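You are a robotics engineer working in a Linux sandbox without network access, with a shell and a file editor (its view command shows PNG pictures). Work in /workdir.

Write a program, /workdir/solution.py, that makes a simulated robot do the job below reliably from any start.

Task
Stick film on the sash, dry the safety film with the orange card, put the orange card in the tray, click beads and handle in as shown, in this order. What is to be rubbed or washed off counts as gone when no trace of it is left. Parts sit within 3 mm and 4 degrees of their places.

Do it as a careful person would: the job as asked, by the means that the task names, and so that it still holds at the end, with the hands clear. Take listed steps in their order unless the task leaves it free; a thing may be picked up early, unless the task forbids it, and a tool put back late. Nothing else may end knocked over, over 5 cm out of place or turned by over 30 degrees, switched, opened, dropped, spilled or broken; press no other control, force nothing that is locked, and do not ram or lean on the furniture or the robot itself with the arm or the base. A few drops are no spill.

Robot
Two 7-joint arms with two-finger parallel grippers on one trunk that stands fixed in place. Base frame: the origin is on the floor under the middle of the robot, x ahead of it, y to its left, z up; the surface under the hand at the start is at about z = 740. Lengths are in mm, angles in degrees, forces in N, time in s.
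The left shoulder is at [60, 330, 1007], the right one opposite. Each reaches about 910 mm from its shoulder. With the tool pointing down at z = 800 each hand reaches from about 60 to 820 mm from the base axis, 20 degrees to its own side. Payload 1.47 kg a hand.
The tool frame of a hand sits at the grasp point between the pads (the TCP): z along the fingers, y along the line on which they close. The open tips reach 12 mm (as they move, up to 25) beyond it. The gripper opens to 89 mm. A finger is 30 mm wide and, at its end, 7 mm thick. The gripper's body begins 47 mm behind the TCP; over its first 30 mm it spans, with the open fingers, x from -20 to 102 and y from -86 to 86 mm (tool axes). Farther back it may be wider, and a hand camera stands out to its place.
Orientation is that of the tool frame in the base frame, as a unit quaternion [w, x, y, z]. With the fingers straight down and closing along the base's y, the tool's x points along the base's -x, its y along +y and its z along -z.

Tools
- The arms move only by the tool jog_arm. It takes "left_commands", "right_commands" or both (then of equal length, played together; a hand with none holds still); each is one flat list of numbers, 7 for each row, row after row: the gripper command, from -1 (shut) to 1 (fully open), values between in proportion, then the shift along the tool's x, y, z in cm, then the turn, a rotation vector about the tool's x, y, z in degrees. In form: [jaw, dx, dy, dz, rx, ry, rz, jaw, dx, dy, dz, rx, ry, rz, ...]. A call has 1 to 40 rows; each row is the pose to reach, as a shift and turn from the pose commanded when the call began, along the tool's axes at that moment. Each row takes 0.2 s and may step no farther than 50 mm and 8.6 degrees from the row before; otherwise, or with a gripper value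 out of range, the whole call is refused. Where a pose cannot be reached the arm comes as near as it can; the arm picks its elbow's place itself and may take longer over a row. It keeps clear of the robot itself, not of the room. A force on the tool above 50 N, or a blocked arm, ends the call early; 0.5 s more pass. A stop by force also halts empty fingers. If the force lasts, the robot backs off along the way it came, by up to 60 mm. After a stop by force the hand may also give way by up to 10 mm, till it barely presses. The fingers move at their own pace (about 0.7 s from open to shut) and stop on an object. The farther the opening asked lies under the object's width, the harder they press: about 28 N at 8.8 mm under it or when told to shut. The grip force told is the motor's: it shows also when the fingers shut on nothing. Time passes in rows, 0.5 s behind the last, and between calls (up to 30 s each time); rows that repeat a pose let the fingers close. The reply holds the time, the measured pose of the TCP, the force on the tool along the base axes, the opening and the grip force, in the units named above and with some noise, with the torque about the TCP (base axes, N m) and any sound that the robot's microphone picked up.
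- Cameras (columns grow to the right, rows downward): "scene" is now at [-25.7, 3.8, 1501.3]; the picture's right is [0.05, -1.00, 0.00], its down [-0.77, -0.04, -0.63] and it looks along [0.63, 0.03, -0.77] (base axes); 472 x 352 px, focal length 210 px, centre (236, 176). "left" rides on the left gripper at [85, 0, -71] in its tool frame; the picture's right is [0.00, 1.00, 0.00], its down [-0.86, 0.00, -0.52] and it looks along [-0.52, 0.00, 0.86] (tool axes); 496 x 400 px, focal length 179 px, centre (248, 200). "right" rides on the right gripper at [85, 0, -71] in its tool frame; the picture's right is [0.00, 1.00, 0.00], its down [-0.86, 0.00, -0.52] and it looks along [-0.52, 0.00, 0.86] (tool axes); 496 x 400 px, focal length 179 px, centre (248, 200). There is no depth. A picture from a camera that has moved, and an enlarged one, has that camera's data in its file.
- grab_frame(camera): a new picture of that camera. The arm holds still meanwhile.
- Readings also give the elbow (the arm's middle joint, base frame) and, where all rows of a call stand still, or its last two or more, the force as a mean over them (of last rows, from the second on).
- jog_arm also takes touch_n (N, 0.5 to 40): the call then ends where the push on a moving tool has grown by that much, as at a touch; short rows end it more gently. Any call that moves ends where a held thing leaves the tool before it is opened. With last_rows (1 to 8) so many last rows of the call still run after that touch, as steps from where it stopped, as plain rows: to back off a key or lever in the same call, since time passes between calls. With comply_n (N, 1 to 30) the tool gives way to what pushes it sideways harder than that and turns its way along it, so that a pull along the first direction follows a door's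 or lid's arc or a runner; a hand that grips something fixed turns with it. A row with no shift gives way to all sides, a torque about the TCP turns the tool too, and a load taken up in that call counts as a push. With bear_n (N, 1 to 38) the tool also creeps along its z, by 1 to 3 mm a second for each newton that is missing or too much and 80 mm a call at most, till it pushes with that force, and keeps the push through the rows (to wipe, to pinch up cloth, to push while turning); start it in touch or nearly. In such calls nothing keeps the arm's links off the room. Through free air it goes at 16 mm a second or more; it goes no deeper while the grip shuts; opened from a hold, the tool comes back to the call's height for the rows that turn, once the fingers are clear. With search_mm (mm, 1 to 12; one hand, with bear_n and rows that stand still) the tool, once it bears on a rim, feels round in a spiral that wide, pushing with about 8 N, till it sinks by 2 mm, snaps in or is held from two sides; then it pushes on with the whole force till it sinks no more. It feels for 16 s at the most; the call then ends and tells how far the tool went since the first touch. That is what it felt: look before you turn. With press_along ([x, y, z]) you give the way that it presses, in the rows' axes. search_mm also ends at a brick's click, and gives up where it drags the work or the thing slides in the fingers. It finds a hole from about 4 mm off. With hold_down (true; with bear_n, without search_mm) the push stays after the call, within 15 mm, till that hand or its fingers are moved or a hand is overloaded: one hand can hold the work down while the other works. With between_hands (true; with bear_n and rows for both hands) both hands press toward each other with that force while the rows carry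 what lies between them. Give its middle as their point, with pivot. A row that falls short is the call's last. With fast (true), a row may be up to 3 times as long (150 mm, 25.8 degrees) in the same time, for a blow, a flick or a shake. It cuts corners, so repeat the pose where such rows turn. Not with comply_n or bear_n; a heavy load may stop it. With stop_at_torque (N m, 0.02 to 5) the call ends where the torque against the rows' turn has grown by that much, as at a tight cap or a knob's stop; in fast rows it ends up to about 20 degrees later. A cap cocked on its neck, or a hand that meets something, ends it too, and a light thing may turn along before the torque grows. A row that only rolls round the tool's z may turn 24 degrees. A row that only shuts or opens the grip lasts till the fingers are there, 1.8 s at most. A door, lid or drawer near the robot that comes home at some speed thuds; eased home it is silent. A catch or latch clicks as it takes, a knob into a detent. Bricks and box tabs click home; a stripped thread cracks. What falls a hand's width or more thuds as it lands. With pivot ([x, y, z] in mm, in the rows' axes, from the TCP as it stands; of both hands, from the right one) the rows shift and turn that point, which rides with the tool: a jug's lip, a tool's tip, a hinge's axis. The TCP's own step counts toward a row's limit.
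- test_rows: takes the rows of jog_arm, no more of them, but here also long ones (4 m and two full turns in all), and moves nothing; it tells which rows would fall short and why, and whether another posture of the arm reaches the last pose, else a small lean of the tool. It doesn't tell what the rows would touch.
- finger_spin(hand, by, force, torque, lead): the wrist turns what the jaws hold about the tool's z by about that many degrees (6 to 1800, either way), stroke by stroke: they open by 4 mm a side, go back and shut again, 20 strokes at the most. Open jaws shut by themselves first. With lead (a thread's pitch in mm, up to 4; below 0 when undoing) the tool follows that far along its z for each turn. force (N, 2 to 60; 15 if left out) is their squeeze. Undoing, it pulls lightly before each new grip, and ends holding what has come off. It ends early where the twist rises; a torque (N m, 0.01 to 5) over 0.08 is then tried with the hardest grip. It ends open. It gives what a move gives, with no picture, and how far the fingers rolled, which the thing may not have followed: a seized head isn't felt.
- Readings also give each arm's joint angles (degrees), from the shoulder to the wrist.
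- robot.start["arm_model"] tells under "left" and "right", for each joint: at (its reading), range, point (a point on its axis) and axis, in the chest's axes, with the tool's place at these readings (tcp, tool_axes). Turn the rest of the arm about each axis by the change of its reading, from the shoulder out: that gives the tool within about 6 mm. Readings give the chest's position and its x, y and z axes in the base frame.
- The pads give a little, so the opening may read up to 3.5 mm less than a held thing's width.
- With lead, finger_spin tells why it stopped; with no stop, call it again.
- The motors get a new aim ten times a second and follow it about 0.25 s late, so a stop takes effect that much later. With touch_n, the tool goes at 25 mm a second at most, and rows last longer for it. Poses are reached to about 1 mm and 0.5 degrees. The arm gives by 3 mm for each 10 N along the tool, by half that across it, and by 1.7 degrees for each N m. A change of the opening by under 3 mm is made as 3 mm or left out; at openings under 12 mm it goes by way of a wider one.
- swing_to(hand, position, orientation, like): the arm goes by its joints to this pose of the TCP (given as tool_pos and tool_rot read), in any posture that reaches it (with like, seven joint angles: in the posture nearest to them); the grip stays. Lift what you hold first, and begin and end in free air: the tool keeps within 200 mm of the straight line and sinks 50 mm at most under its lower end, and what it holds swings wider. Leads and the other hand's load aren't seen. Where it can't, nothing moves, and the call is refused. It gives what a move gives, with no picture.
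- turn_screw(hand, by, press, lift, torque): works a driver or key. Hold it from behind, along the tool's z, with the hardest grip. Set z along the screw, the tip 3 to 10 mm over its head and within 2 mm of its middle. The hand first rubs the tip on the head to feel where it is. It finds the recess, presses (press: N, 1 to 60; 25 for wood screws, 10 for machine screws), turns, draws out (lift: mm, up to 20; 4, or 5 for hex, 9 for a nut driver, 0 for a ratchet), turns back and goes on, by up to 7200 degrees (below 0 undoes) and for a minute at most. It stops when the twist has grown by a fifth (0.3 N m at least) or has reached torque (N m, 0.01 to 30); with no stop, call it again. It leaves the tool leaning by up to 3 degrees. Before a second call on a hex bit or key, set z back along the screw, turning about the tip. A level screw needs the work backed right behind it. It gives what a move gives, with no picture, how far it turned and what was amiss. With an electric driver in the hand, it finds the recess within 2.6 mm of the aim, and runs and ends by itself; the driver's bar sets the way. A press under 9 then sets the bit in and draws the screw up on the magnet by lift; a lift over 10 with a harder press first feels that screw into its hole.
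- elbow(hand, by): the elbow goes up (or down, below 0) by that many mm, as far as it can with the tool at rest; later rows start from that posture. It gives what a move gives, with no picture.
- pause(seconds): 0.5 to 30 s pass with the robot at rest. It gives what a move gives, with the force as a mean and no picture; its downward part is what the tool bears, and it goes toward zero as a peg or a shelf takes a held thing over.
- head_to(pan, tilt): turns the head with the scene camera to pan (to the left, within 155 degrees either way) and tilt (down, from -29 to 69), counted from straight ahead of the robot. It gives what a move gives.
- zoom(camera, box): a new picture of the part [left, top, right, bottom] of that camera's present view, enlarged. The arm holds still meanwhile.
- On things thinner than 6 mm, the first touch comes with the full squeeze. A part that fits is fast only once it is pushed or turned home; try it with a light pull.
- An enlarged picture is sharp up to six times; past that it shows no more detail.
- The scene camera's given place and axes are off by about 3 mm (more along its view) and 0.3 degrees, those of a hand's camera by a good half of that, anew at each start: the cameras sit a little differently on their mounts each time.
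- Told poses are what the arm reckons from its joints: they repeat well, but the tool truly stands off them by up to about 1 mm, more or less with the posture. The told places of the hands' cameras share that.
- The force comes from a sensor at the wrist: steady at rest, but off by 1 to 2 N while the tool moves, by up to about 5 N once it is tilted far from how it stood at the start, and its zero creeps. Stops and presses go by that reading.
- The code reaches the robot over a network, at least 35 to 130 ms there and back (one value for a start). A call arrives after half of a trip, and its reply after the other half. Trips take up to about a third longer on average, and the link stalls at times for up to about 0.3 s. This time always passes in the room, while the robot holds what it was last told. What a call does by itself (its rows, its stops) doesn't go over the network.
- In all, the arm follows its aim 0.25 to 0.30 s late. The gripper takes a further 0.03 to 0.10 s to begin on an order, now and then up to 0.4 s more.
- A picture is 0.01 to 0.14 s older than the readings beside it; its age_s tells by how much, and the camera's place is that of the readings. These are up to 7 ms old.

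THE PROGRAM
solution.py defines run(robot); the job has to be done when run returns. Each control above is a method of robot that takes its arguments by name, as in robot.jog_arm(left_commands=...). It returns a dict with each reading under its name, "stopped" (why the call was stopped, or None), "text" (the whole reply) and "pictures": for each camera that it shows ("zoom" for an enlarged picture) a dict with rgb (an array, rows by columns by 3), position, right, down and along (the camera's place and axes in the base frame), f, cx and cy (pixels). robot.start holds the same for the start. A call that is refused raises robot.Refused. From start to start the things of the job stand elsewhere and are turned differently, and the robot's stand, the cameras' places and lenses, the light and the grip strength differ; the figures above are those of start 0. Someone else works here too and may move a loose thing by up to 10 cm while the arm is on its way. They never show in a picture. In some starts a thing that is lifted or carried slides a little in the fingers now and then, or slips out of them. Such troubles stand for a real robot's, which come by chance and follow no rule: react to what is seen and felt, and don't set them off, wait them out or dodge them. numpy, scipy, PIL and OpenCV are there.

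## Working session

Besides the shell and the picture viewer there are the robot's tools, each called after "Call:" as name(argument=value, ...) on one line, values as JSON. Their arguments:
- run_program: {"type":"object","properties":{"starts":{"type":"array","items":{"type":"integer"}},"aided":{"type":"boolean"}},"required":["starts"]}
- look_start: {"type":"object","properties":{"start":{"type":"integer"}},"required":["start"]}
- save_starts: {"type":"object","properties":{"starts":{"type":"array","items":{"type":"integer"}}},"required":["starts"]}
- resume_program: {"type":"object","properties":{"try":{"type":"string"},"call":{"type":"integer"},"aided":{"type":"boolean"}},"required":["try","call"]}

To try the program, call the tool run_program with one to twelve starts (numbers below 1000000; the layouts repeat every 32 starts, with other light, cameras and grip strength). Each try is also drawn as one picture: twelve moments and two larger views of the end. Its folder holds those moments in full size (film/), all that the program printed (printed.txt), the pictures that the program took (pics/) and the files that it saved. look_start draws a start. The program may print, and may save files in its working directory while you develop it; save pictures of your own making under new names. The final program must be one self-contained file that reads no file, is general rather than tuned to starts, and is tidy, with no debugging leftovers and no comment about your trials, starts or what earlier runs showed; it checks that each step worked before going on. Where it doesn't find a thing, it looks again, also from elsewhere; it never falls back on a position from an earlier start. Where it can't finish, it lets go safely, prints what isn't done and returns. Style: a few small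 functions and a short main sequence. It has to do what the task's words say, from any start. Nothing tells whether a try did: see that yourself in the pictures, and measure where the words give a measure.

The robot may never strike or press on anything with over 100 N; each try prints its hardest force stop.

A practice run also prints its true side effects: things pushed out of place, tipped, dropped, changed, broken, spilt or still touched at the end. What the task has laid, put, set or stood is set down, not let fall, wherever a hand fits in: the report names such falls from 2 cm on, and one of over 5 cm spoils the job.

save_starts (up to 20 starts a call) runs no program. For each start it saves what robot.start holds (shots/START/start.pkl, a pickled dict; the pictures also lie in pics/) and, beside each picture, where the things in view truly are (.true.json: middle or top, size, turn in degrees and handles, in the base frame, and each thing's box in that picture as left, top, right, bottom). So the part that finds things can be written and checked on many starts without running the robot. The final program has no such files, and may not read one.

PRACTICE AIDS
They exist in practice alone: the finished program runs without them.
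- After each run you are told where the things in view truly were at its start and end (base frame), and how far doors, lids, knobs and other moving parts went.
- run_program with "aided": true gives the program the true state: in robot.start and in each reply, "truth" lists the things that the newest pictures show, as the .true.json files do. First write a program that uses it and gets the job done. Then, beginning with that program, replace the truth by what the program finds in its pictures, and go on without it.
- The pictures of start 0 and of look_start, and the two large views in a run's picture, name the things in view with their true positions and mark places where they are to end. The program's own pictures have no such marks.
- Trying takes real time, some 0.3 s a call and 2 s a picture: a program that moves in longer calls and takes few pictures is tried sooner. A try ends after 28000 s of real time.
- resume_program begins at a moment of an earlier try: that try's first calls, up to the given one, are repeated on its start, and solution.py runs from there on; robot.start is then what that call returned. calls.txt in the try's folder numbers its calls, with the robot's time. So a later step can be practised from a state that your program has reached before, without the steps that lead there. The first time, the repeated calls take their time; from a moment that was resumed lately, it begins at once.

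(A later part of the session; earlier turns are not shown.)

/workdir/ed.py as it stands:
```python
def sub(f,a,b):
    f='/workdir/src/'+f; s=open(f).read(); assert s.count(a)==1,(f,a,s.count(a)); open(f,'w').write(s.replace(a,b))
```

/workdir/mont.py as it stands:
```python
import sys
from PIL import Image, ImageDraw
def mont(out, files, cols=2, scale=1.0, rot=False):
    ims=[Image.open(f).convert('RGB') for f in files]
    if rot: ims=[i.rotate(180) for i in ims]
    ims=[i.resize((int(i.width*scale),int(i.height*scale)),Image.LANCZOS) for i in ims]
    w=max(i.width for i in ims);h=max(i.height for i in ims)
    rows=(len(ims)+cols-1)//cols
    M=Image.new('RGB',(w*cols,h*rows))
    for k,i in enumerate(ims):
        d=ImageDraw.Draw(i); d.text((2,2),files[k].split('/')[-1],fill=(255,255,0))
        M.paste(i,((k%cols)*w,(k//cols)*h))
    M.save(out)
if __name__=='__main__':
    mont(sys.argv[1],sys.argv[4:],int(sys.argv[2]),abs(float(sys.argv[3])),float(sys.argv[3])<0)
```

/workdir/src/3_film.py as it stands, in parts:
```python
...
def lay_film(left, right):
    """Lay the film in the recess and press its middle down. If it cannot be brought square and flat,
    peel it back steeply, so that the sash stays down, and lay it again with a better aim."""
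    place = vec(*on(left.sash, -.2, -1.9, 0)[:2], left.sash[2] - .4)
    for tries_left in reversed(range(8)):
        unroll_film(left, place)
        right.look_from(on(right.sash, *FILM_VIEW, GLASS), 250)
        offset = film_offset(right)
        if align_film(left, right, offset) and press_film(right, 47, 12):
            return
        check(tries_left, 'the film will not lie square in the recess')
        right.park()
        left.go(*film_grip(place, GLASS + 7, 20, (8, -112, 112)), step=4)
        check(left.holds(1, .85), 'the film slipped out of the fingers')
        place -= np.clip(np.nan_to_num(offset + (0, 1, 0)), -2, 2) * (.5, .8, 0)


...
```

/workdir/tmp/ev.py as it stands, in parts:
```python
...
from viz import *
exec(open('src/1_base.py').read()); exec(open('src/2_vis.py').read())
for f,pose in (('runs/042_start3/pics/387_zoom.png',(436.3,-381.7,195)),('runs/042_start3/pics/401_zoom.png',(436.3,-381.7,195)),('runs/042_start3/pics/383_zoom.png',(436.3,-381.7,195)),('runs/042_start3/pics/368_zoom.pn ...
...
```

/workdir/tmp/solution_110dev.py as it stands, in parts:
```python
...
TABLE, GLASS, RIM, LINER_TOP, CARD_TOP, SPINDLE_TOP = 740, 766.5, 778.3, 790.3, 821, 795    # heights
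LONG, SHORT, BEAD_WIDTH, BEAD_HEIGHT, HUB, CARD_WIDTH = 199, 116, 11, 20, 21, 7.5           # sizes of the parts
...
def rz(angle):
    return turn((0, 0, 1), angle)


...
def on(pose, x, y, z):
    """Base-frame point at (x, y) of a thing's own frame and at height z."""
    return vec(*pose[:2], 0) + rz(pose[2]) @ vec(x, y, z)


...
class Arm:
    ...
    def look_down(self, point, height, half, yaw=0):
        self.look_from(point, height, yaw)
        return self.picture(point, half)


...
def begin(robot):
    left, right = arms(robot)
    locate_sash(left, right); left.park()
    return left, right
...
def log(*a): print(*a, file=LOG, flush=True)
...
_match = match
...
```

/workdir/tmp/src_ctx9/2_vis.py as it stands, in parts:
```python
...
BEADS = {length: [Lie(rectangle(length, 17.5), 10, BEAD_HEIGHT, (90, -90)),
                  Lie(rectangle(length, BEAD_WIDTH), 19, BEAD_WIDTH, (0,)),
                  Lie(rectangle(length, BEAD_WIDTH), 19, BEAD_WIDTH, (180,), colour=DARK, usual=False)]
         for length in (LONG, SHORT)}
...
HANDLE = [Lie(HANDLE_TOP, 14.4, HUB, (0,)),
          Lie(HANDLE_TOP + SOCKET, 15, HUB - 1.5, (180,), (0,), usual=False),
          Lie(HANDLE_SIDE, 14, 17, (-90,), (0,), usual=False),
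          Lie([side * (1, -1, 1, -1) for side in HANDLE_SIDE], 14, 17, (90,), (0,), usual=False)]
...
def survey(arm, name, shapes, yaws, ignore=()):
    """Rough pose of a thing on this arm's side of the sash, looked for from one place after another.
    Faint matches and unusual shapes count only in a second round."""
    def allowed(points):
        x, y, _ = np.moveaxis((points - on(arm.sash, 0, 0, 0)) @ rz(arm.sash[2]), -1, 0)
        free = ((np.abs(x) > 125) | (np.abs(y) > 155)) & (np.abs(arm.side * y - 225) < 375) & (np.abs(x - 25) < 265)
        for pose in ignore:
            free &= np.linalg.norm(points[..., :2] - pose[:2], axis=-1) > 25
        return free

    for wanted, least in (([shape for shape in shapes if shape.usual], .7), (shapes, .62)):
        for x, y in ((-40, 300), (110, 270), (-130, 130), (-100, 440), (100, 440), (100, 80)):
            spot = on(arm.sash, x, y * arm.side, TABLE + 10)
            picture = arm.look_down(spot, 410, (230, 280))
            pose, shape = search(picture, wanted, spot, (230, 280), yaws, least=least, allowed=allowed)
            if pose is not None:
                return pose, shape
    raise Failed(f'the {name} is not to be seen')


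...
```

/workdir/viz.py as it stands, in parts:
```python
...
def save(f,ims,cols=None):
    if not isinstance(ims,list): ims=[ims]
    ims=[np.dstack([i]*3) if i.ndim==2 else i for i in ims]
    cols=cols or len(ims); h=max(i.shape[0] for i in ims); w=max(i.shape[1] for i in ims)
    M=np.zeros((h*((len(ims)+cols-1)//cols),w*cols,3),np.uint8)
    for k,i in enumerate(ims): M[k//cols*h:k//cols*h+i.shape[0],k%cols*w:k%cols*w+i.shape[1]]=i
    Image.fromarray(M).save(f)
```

View /workdir/tmp/m.png

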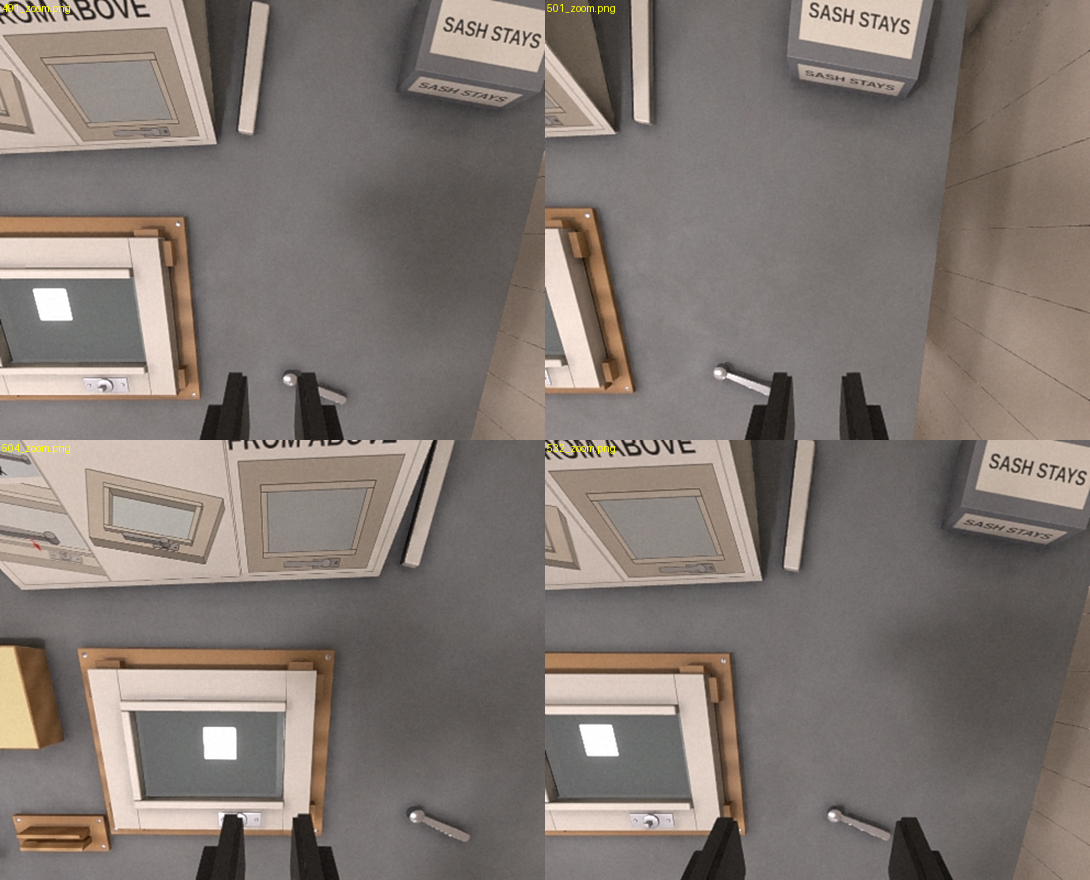

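```bash
cd /workdir && python3 - <<'EOF'
from ed import sub
sub('3_film.py', "reversed(range(8))", "reversed(range(12))")
sub('2_vis.py', """        free = ((np.abs(x) > 125) | (np.abs(y) > 155)) & (np.abs(arm.side * y - 225) < 375) & (np.abs(x - 25) < 265)
""", """        sash, leaflet = (np.abs(x) < 125) & (np.abs(y) < 155), (x > 290) & (np.abs(y) < 240)
        free = ~sash & ~leaflet & (x > -240) & (np.abs(arm.side * y - 225) < 375)
""")
sub('2_vis.py', "(-130, 130), (-100, 440), (100, 440), (100, 80)):", "(-130, 130), (-100, 440), (100, 440), (100, 80), (200, 330)):")
EOF
./exp.sh <<'EOF'
def run(robot):
    left, right = begin(robot)
    arm = right
    def allowed(points):
        x, y, _ = np.moveaxis((points - on(arm.sash, 0, 0, 0)) @ rz(arm.sash[2]), -1, 0)
        sash, leaflet = (np.abs(x) < 125) & (np.abs(y) < 155), (x > 290) & (np.abs(y) < 240)
        return ~sash & ~leaflet & (x > 240) & (np.abs(arm.side * y - 225) < 375)
    for x, y in ((110, 270), (100, 440), (200, 330)):
        spot = on(arm.sash, x, y * arm.side, TABLE + 10)
        picture = arm.look_down(spot, 410, (230, 280))
        out = []
        for shapes, yaws in ((BEADS[LONG], range(0, 180, 2)), (BEADS[SHORT], range(0, 180, 2)), (HANDLE, range(0, 360, 4))):
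            s, pose = max((_match(picture, shape, spot, (230, 280), yaws, 2, allowed) for shape in shapes if shape.usual), key=lambda m: m[0])
            out.append('%.2f@%d,%d' % (s, *(pose[:2] - arm.sash[:2])))
        log('FAR', x, y, arm.p.round(), *out)
EOF
```

```text
(no output)
```

Call:
run_program(starts=[147,152,57,181,144,150,33,36], aided=true)

```text
start 147: the program ran to its end; ended at 38 s after 27 calls; force stops 0; side effects: none; picture: runs/113_start147/film.png
truly, at the start (base frame, mm): safety film middle [644.0, 260.0, 790.0], turned -90.0 degrees; orange card middle [463.0, 185.0, 785.0], turned -90.0 degrees; tray top [468.0, 368.0, 744.0], turned -80.0 degrees; long bead middle [603.0, -401.0, 745.0], turned 70.0 degrees; short bead middle [868.0, -298.0, 745.0], turned 80.0 degrees; long bead middle [804.0, -381.0, 745.0], turned 169.0 degrees; short bead middle [441.0, -265.0, 745.0], turned -37.0 degrees; sash handle middle [479.0, -385.0, 749.0], turned 66.0 degrees; drip tray middle [468.0, 368.0, 751.0], turned -80.0 degrees; small sash middle [590.0, -50.0, 773.0], turned -90.0 degrees
truly, at the end (base frame, mm): safety film middle [644.0, 260.0, 790.0], turned -90.0 degrees; orange card middle [463.0, 185.0, 785.0], turned -90.0 degrees; tray top [468.0, 368.0, 744.0], turned -80.0 degrees; long bead middle [603.0, -401.0, 745.0], turned 70.0 degrees; short bead middle [868.0, -298.0, 745.0], turned 80.0 degrees; long bead middle [804.0, -381.0, 745.0], turned 169.0 degrees; short bead middle [441.0, -265.0, 745.0], turned -37.0 degrees; sash handle middle [479.0, -385.0, 749.0], turned 66.0 degrees; drip tray middle [468.0, 368.0, 751.0], turned -80.0 degrees; sash stay box middle [880.0, -530.0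, 766.0], turned -98.0 degrees; wood filler tub middle [1005.0, -410.0, 785.0], turned -95.0 degrees; putty tub middle [1000.0, -550.0, 785.0], turned -108.0 degrees

start 152: the program ran to its end; ended at 42 s after 27 calls; force stops 0; side effects: none; picture: runs/113_start152/film.png
truly, at the start (base frame, mm): safety film middle [594.0, 260.0, 790.0], turned -90.0 degrees; orange card middle [413.0, 185.0, 785.0], turned -90.0 degrees; tray top [460.0, 341.0, 744.0], turned -82.0 degrees; long bead middle [522.0, -464.0, 745.0], turned 128.0 degrees; short bead middle [484.0, -287.0, 745.0], turned 88.0 degrees; long bead middle [711.0, -348.0, 745.0], turned -15.0 degrees; short bead middle [527.0, -334.0, 750.0], turned -95.0 degrees; sash handle middle [382.0, -262.0, 749.0], turned 104.0 degrees; small sash middle [540.0, -50.0, 773.0], turned -90.0 degrees; drip tray middle [460.0, 341.0, 751.0], turned -82.0 degrees
truly, at the end (base frame, mm): safety film middle [594.0, 260.0, 790.0], turned -90.0 degrees; orange card middle [413.0, 185.0, 785.0], turned -90.0 degrees; tray top [460.0, 341.0, 744.0], turned -82.0 degrees; long bead middle [522.0, -464.0, 745.0], turned 128.0 degrees; short bead middle [484.0, -287.0, 745.0], turned 88.0 degrees; long bead middle [711.0, -348.0, 745.0], turned -15.0 degrees; short bead middle [527.0, -334.0, 750.0], turned -95.0 degrees; sash handle middle [382.0, -262.0, 749.0], turned 104.0 degrees; drip tray middle [460.0, 341.0, 751.0], turned -82.0 degrees; sash stay box middle [830.0, -530.0, 766.0], turned -98.0 degrees; wood filler tub middle [955.0, -410.0, 785.0], turned -95.0 degrees; putty tub middle [950.0, -550.0, 785.0], turned -108.0 degrees; sash leaflet middle [849.0, -54.0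, 873.0], turned -88.0 degrees

start 57: the program ran to its end; ended at 43 s after 27 calls; force stops 0; side effects: none; picture: runs/113_start57/film.png
truly, at the start (base frame, mm): safety film middle [744.0, 260.0, 790.0], turned -90.0 degrees; orange card middle [563.0, 185.0, 785.0], turned -90.0 degrees; tray top [583.0, 326.0, 744.0], turned -100.0 degrees; long bead middle [751.0, -385.0, 745.0], turned 86.0 degrees; short bead middle [649.0, -311.0, 745.0], turned -124.0 degrees; long bead middle [708.0, -230.0, 745.0], turned -178.0 degrees; short bead middle [633.0, -522.0, 745.0], turned -126.0 degrees; sash handle middle [527.0, -277.0, 749.0], turned -46.0 degrees; drip tray middle [583.0, 326.0, 751.0], turned -100.0 degrees
truly, at the end (base frame, mm): safety film middle [744.0, 260.0, 790.0], turned -90.0 degrees; orange card middle [563.0, 185.0, 785.0], turned -90.0 degrees; tray top [583.0, 326.0, 744.0], turned -100.0 degrees; long bead middle [751.0, -385.0, 745.0], turned 86.0 degrees; short bead middle [649.0, -311.0, 745.0], turned -124.0 degrees; long bead middle [708.0, -230.0, 745.0], turned -178.0 degrees; short bead middle [633.0, -522.0, 745.0], turned -126.0 degrees; sash handle middle [527.0, -277.0, 749.0], turned -46.0 degrees; sash stay box middle [980.0, -530.0, 766.0], turned -98.0 degrees; sash leaflet middle [1000.0, -107.0, 873.0], turned -87.0 degrees; small sash middle [690.0, -50.0, 773.0], turned -90.0 degrees; drip tray middle [583.0, 326.0, 751.0], turned -100.0 degrees; wood filler tub middle [1105.0, -410.0, 785.0], turned -95.0 degrees

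start 181: the program ran to its end; ended at 40 s after 27 calls; force stops 0; side effects: none; picture: runs/113_start181/film.png
truly, at the start (base frame, mm): safety film middle [644.0, 360.0, 790.0], turned -90.0 degrees; orange card middle [463.0, 285.0, 785.0], turned -90.0 degrees; tray top [491.0, 481.0, 744.0], turned -85.0 degrees; long bead middle [536.0, -128.0, 745.0], turned 179.0 degrees; short bead middle [671.0, -312.0, 745.0], turned 41.0 degrees; long bead middle [773.0, -298.0, 745.0], turned 104.0 degrees; short bead middle [765.0, -53.0, 745.0], turned 163.0 degrees; sash handle middle [552.0, -258.0, 749.0], turned 118.0 degrees; small sash middle [590.0, 50.0, 773.0], turned -90.0 degrees
truly, at the end (base frame, mm): safety film middle [644.0, 360.0, 790.0], turned -90.0 degrees; orange card middle [463.0, 285.0, 785.0], turned -90.0 degrees; tray top [491.0, 481.0, 744.0], turned -85.0 degrees; long bead middle [536.0, -128.0, 745.0], turned 179.0 degrees; short bead middle [671.0, -312.0, 745.0], turned 41.0 degrees; long bead middle [773.0, -298.0, 745.0], turned 104.0 degrees; short bead middle [765.0, -53.0, 745.0], turned 163.0 degrees; sash handle middle [552.0, -258.0, 749.0], turned 118.0 degrees; drip tray middle [491.0, 481.0, 751.0], turned -85.0 degrees; sash stay box middle [880.0, -430.0, 766.0], turned -98.0 degrees; wood filler tub middle [1005.0, -310.0, 785.0], turned -95.0 degrees; sash leaflet middle [939.0, -8.0, 873.0], turned -87.0 degrees; putty tub middle [1000.0, -450.0, 785.0], turned -108.0 degrees

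start 144: the program ran to its end; ended at 42 s after 27 calls; force stops 0; side effects: none; picture: runs/113_start144/film.png
truly, at the start (base frame, mm): safety film middle [694.0, 210.0, 790.0], turned -90.0 degrees; orange card middle [513.0, 135.0, 785.0], turned -90.0 degrees; tray top [515.0, 275.0, 744.0], turned -87.0 degrees; long bead middle [795.0, -298.0, 750.0], turned -99.0 degrees; short bead middle [487.0, -213.0, 745.0], turned -10.0 degrees; long bead middle [737.0, -389.0, 745.0], turned 95.0 degrees; short bead middle [586.0, -429.0, 745.0], turned -12.0 degrees; sash handle middle [463.0, -43.0, 749.0], turned -51.0 degrees; small sash middle [640.0, -100.0, 773.0], turned -90.0 degrees
truly, at the end (base frame, mm): safety film middle [694.0, 210.0, 790.0], turned -90.0 degrees; orange card middle [513.0, 135.0, 785.0], turned -90.0 degrees; tray top [515.0, 275.0, 744.0], turned -87.0 degrees; long bead middle [795.0, -298.0, 750.0], turned -99.0 degrees; short bead middle [487.0, -213.0, 745.0], turned -10.0 degrees; long bead middle [737.0, -389.0, 745.0], turned 95.0 degrees; short bead middle [586.0, -429.0, 745.0], turned -12.0 degrees; sash handle middle [463.0, -43.0, 749.0], turned -51.0 degrees; sash stay box middle [930.0, -580.0, 766.0], turned -98.0 degrees; drip tray middle [515.0, 275.0, 751.0], turned -87.0 degrees; wood filler tub middle [1055.0, -460.0, 785.0], turned -95.0 degrees; putty tub middle [1050.0, -600.0, 785.0], turned -108.0 degrees; sash leaflet middle [1004.0, -147.0, 873.0], turned -91.0 degrees

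start 150: the program ran to its end; ended at 44 s after 27 calls; force stops 0; side effects: none; picture: runs/113_start150/film.png
truly, at the start (base frame, mm): safety film middle [694.0, 260.0, 790.0], turned -90.0 degrees; orange card middle [513.0, 185.0, 785.0], turned -90.0 degrees; tray top [506.0, 379.0, 744.0], turned -91.0 degrees; long bead middle [602.0, -464.0, 745.0], turned 16.0 degrees; short bead middle [459.0, -77.0, 745.0], turned -22.0 degrees; long bead middle [856.0, -391.0, 745.0], turned -179.0 degrees; short bead middle [548.0, -312.0, 745.0], turned -116.0 degrees; sash handle middle [667.0, -299.0, 749.0], turned -122.0 degrees; small sash middle [640.0, -50.0, 773.0], turned -90.0 degrees; drip tray middle [506.0, 379.0, 751.0], turned -91.0 degrees
truly, at the end (base frame, mm): safety film middle [694.0, 260.0, 790.0], turned -90.0 degrees; orange card middle [513.0, 185.0, 785.0], turned -90.0 degrees; tray top [506.0, 379.0, 744.0], turned -91.0 degrees; long bead middle [602.0, -464.0, 745.0], turned 16.0 degrees; short bead middle [459.0, -77.0, 745.0], turned -22.0 degrees; long bead middle [856.0, -391.0, 745.0], turned -179.0 degrees; short bead middle [548.0, -312.0, 745.0], turned -116.0 degrees; sash handle middle [667.0, -299.0, 749.0], turned -122.0 degrees; drip tray middle [506.0, 379.0, 751.0], turned -91.0 degrees; sash stay box middle [930.0, -530.0, 766.0], turned -98.0 degrees; wood filler tub middle [1055.0, -410.0, 785.0], turned -95.0 degrees; sash leaflet middle [894.0, -46.0, 873.0], turned -92.0 degrees; putty tub middle [1050.0, -550.0, 785.0], turned -108.0 degrees

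start 33: the program ran to its end; ended at 40 s after 27 calls; force stops 0; side effects: none; picture: runs/113_start33/film.png
truly, at the start (base frame, mm): safety film middle [644.0, 210.0, 790.0], turned -90.0 degrees; orange card middle [463.0, 135.0, 785.0], turned -90.0 degrees; tray top [458.0, 302.0, 744.0], turned -87.0 degrees; long bead middle [491.0, -311.0, 745.0], turned -4.0 degrees; short bead middle [538.0, -455.0, 745.0], turned -3.0 degrees; long bead middle [738.0, -444.0, 750.0], turned -94.0 degrees; short bead middle [439.0, -118.0, 745.0], turned -1.0 degrees; sash handle middle [788.0, -418.0, 749.0], turned 104.0 degrees; small sash middle [590.0, -100.0, 773.0], turned -90.0 degrees; drip tray middle [458.0, 302.0, 751.0], turned -87.0 degrees
truly, at the end (base frame, mm): safety film middle [644.0, 210.0, 790.0], turned -90.0 degrees; orange card middle [463.0, 135.0, 785.0], turned -90.0 degrees; tray top [458.0, 302.0, 744.0], turned -87.0 degrees; long bead middle [491.0, -311.0, 745.0], turned -4.0 degrees; short bead middle [538.0, -455.0, 745.0], turned -3.0 degrees; long bead middle [738.0, -444.0, 750.0], turned -94.0 degrees; short bead middle [439.0, -118.0, 745.0], turned -1.0 degrees; sash handle middle [788.0, -418.0, 749.0], turned 104.0 degrees; drip tray middle [458.0, 302.0, 751.0], turned -87.0 degrees; sash stay box middle [880.0, -580.0, 766.0], turned -98.0 degrees; wood filler tub middle [1005.0, -460.0, 785.0], turned -95.0 degrees; putty tub middle [1000.0, -600.0, 785.0], turned -108.0 degrees

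start 36: the program ran to its end; ended at 40 s after 27 calls; force stops 0; side effects: none; picture: runs/113_start36/film.png
truly, at the start (base frame, mm): safety film middle [644.0, 260.0, 790.0], turned -90.0 degrees; orange card middle [463.0, 185.0, 785.0], turned -90.0 degrees; tray top [508.0, 372.0, 744.0], turned -115.0 degrees; long bead middle [442.0, -283.0, 745.0], turned 100.0 degrees; short bead middle [421.0, -56.0, 745.0], turned 6.0 degrees; long bead middle [756.0, -291.0, 745.0], turned 71.0 degrees; short bead middle [577.0, -354.0, 745.0], turned 85.0 degrees; sash handle middle [598.0, -428.0, 749.0], turned -153.0 degrees; small sash middle [590.0, -50.0, 773.0], turned -90.0 degrees; drip tray middle [508.0, 372.0, 751.0], turned -115.0 degrees
truly, at the end (base frame, mm): safety film middle [644.0, 260.0, 790.0], turned -90.0 degrees; orange card middle [463.0, 185.0, 785.0], turned -90.0 degrees; tray top [508.0, 372.0, 744.0], turned -115.0 degrees; long bead middle [442.0, -283.0, 745.0], turned 100.0 degrees; short bead middle [421.0, -56.0, 745.0], turned 6.0 degrees; long bead middle [756.0, -291.0, 745.0], turned 71.0 degrees; short bead middle [577.0, -354.0, 745.0], turned 85.0 degrees; sash handle middle [598.0, -428.0, 749.0], turned -153.0 degrees; sash stay box middle [880.0, -530.0, 766.0], turned -98.0 degrees; drip tray middle [508.0, 372.0, 751.0], turned -115.0 degrees; wood filler tub middle [1005.0, -410.0, 785.0], turned -95.0 degrees; sash leaflet middle [936.0, -121.0, 873.0], turned -85.0 degrees; putty tub middle [1000.0, -550.0, 785.0], turned -108.0 degrees
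```

```bash
cd /workdir && grep FAR runs/113*/log.txt | sed 's/runs.113_//; s/.log.txt:FAR//'; python3 mont.py tmp/m.png 4 .62 $(for d in runs/113*; do ls $d/pics/*zoom.png | tail -1; done)
```

```text
start144 110 270 [ 682. -370. 1073.] 0.29@266,-155 0.49@256,-479 0.54@262,-441
start144 100 440 [ 672. -540. 1073.] 0.28@274,-375 0.64@296,-481 0.53@268,-247
start144 200 330 [ 740. -427. 1059.] 0.32@272,-155 0.61@290,-495 0.50@280,-247
start147 110 270 [ 630. -320. 1073.] 0.37@263,-434 0.54@255,-482 0.71@301,-346
start147 100 440 [ 619. -491. 1072.] 0.53@263,-432 0.67@297,-482 0.70@245,-246
start147 200 330 [ 720. -380. 1074.] 0.53@287,-466 0.88@277,-248 0.72@303,-346
start150 110 270 [ 682. -318. 1072.] 0.42@263,-450 0.53@255,-482 0.65@261,-338
start150 100 440 [ 672. -490. 1073.] 0.57@299,-454 0.65@297,-482 0.68@303,-338
start150 200 330 [ 744. -377. 1061.] 0.49@293,-456 0.59@319,-500 0.67@275,-338
start152 110 270 [ 581. -319. 1073.] 0.34@259,-114 0.53@255,-482 0.77@257,-322
start152 100 440 [ 569. -491. 1073.] 0.34@260,-442 0.63@260,-476 0.80@258,-324
start152 200 330 [ 670. -380. 1074.] 0.38@360,-492 0.55@316,-500 0.78@256,-322
start181 110 270 [ 631. -219. 1074.] 0.32@264,-171 0.54@256,-477 0.57@258,-469
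start181 100 440 [ 621. -390. 1073.] 0.31@266,-387 0.69@256,-473 0.52@266,-261
start181 200 330 [ 721. -277. 1072.] 0.44@286,-257 0.68@316,-497 0.49@274,-263
start33 110 270 [ 631. -371. 1073.] 0.30@280,-111 0.55@256,-481 0.56@260,-453
start33 100 440 [ 621. -541. 1072.] 0.29@252,-463 0.66@296,-481 0.61@244,-203
start33 200 330 [ 721. -431. 1074.] 0.36@328,-475 0.57@286,-493 0.48@382,-501
start36 110 270 [ 631. -319. 1073.] 0.32@265,-190 0.59@295,-500 0.60@259,-460
start36 100 440 [ 621. -489. 1072.] 0.40@303,-442 0.66@297,-482 0.53@271,-220
start36 200 330 [ 722. -380. 1073.] 0.42@359,-492 0.64@287,-494 0.50@285,-280
start57 110 270 [ 732. -321. 1072.] 0.31@265,-394 0.49@255,-482 0.58@263,-436
start57 100 440 [ 720. -490. 1072.] 0.34@265,-396 0.60@259,-476 0.49@263,-430
start57 200 330 [ 752. -374. 1043.] 0.35@299,-462 0.58@255,-482 0.50@241,-264
```

View /workdir/tmp/m.png

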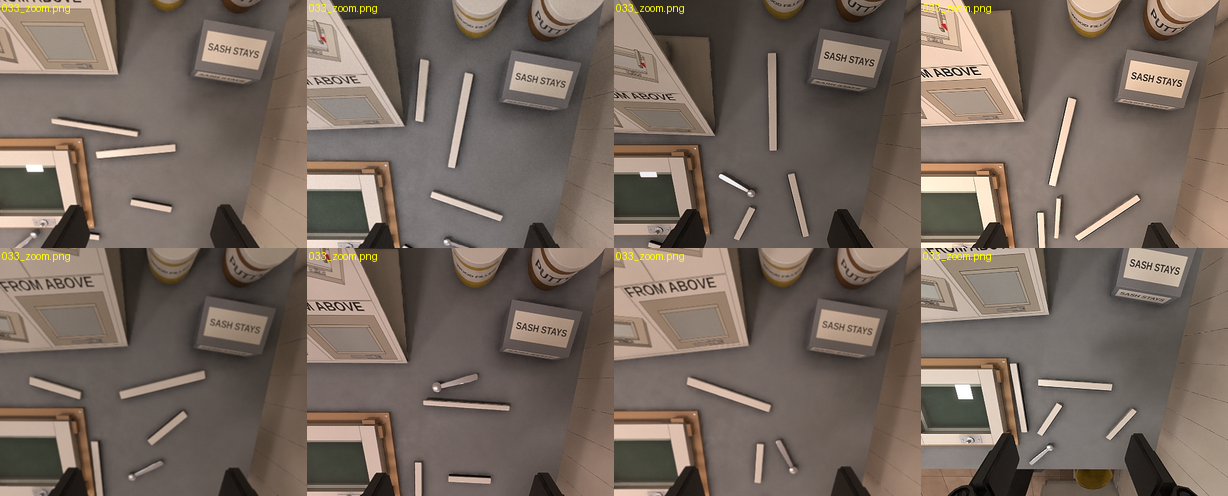

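```bash
cd /workdir && python3 - <<'EOF'
from ed import sub
sub('2_vis.py', """        sash, leaflet = (np.abs(x) < 125) & (np.abs(y) < 155), (x > 290) & (np.abs(y) < 240)
        free = ~sash & ~leaflet & (x > -240) & (np.abs(arm.side * y - 225) < 375)
""", """        sash = (np.abs(x) < 125) & (np.abs(y) < 155)
        leaflet, stores = (x > 290) & (np.abs(y) < 240), (x > 240) & (np.abs(y) > 420)
        free = ~(sash | leaflet | stores) & (x > -240) & (np.abs(arm.side * y - 225) < 375)
""")
EOF
tail -22 runs/087_start22/calls.txt; python3 - <<'EOF'
from PIL import Image
im=Image.open('/workdir/runs/087_start22/film.png'); print(im.size)
w,h=im.size
im.crop((0,int(h*.55),w,h)).save('/workdir/tmp/m.png')
EOF
```

```text
406 620.3 s jog_arm
407 620.3 s zoom
408 621.8 s jog_arm
409 624.2 s swing_to
410 625.2 s jog_arm
411 625.2 s zoom
412 626.3 s jog_arm
413 627.1 s jog_arm
414 630.3 s jog_arm
415 631.3 s jog_arm
416 632.2 s jog_arm
417 633.8 s jog_arm
418 635.9 s swing_to
419 637.9 s jog_arm
420 638.6 s jog_arm
421 640.6 s jog_arm
422 642.8 s jog_arm
423 644.7 s jog_arm
424 645.5 s jog_arm
425 646.3 s jog_arm
426 647.5 s jog_arm
427 649.8 s swing_to
(1280, 1000)
```

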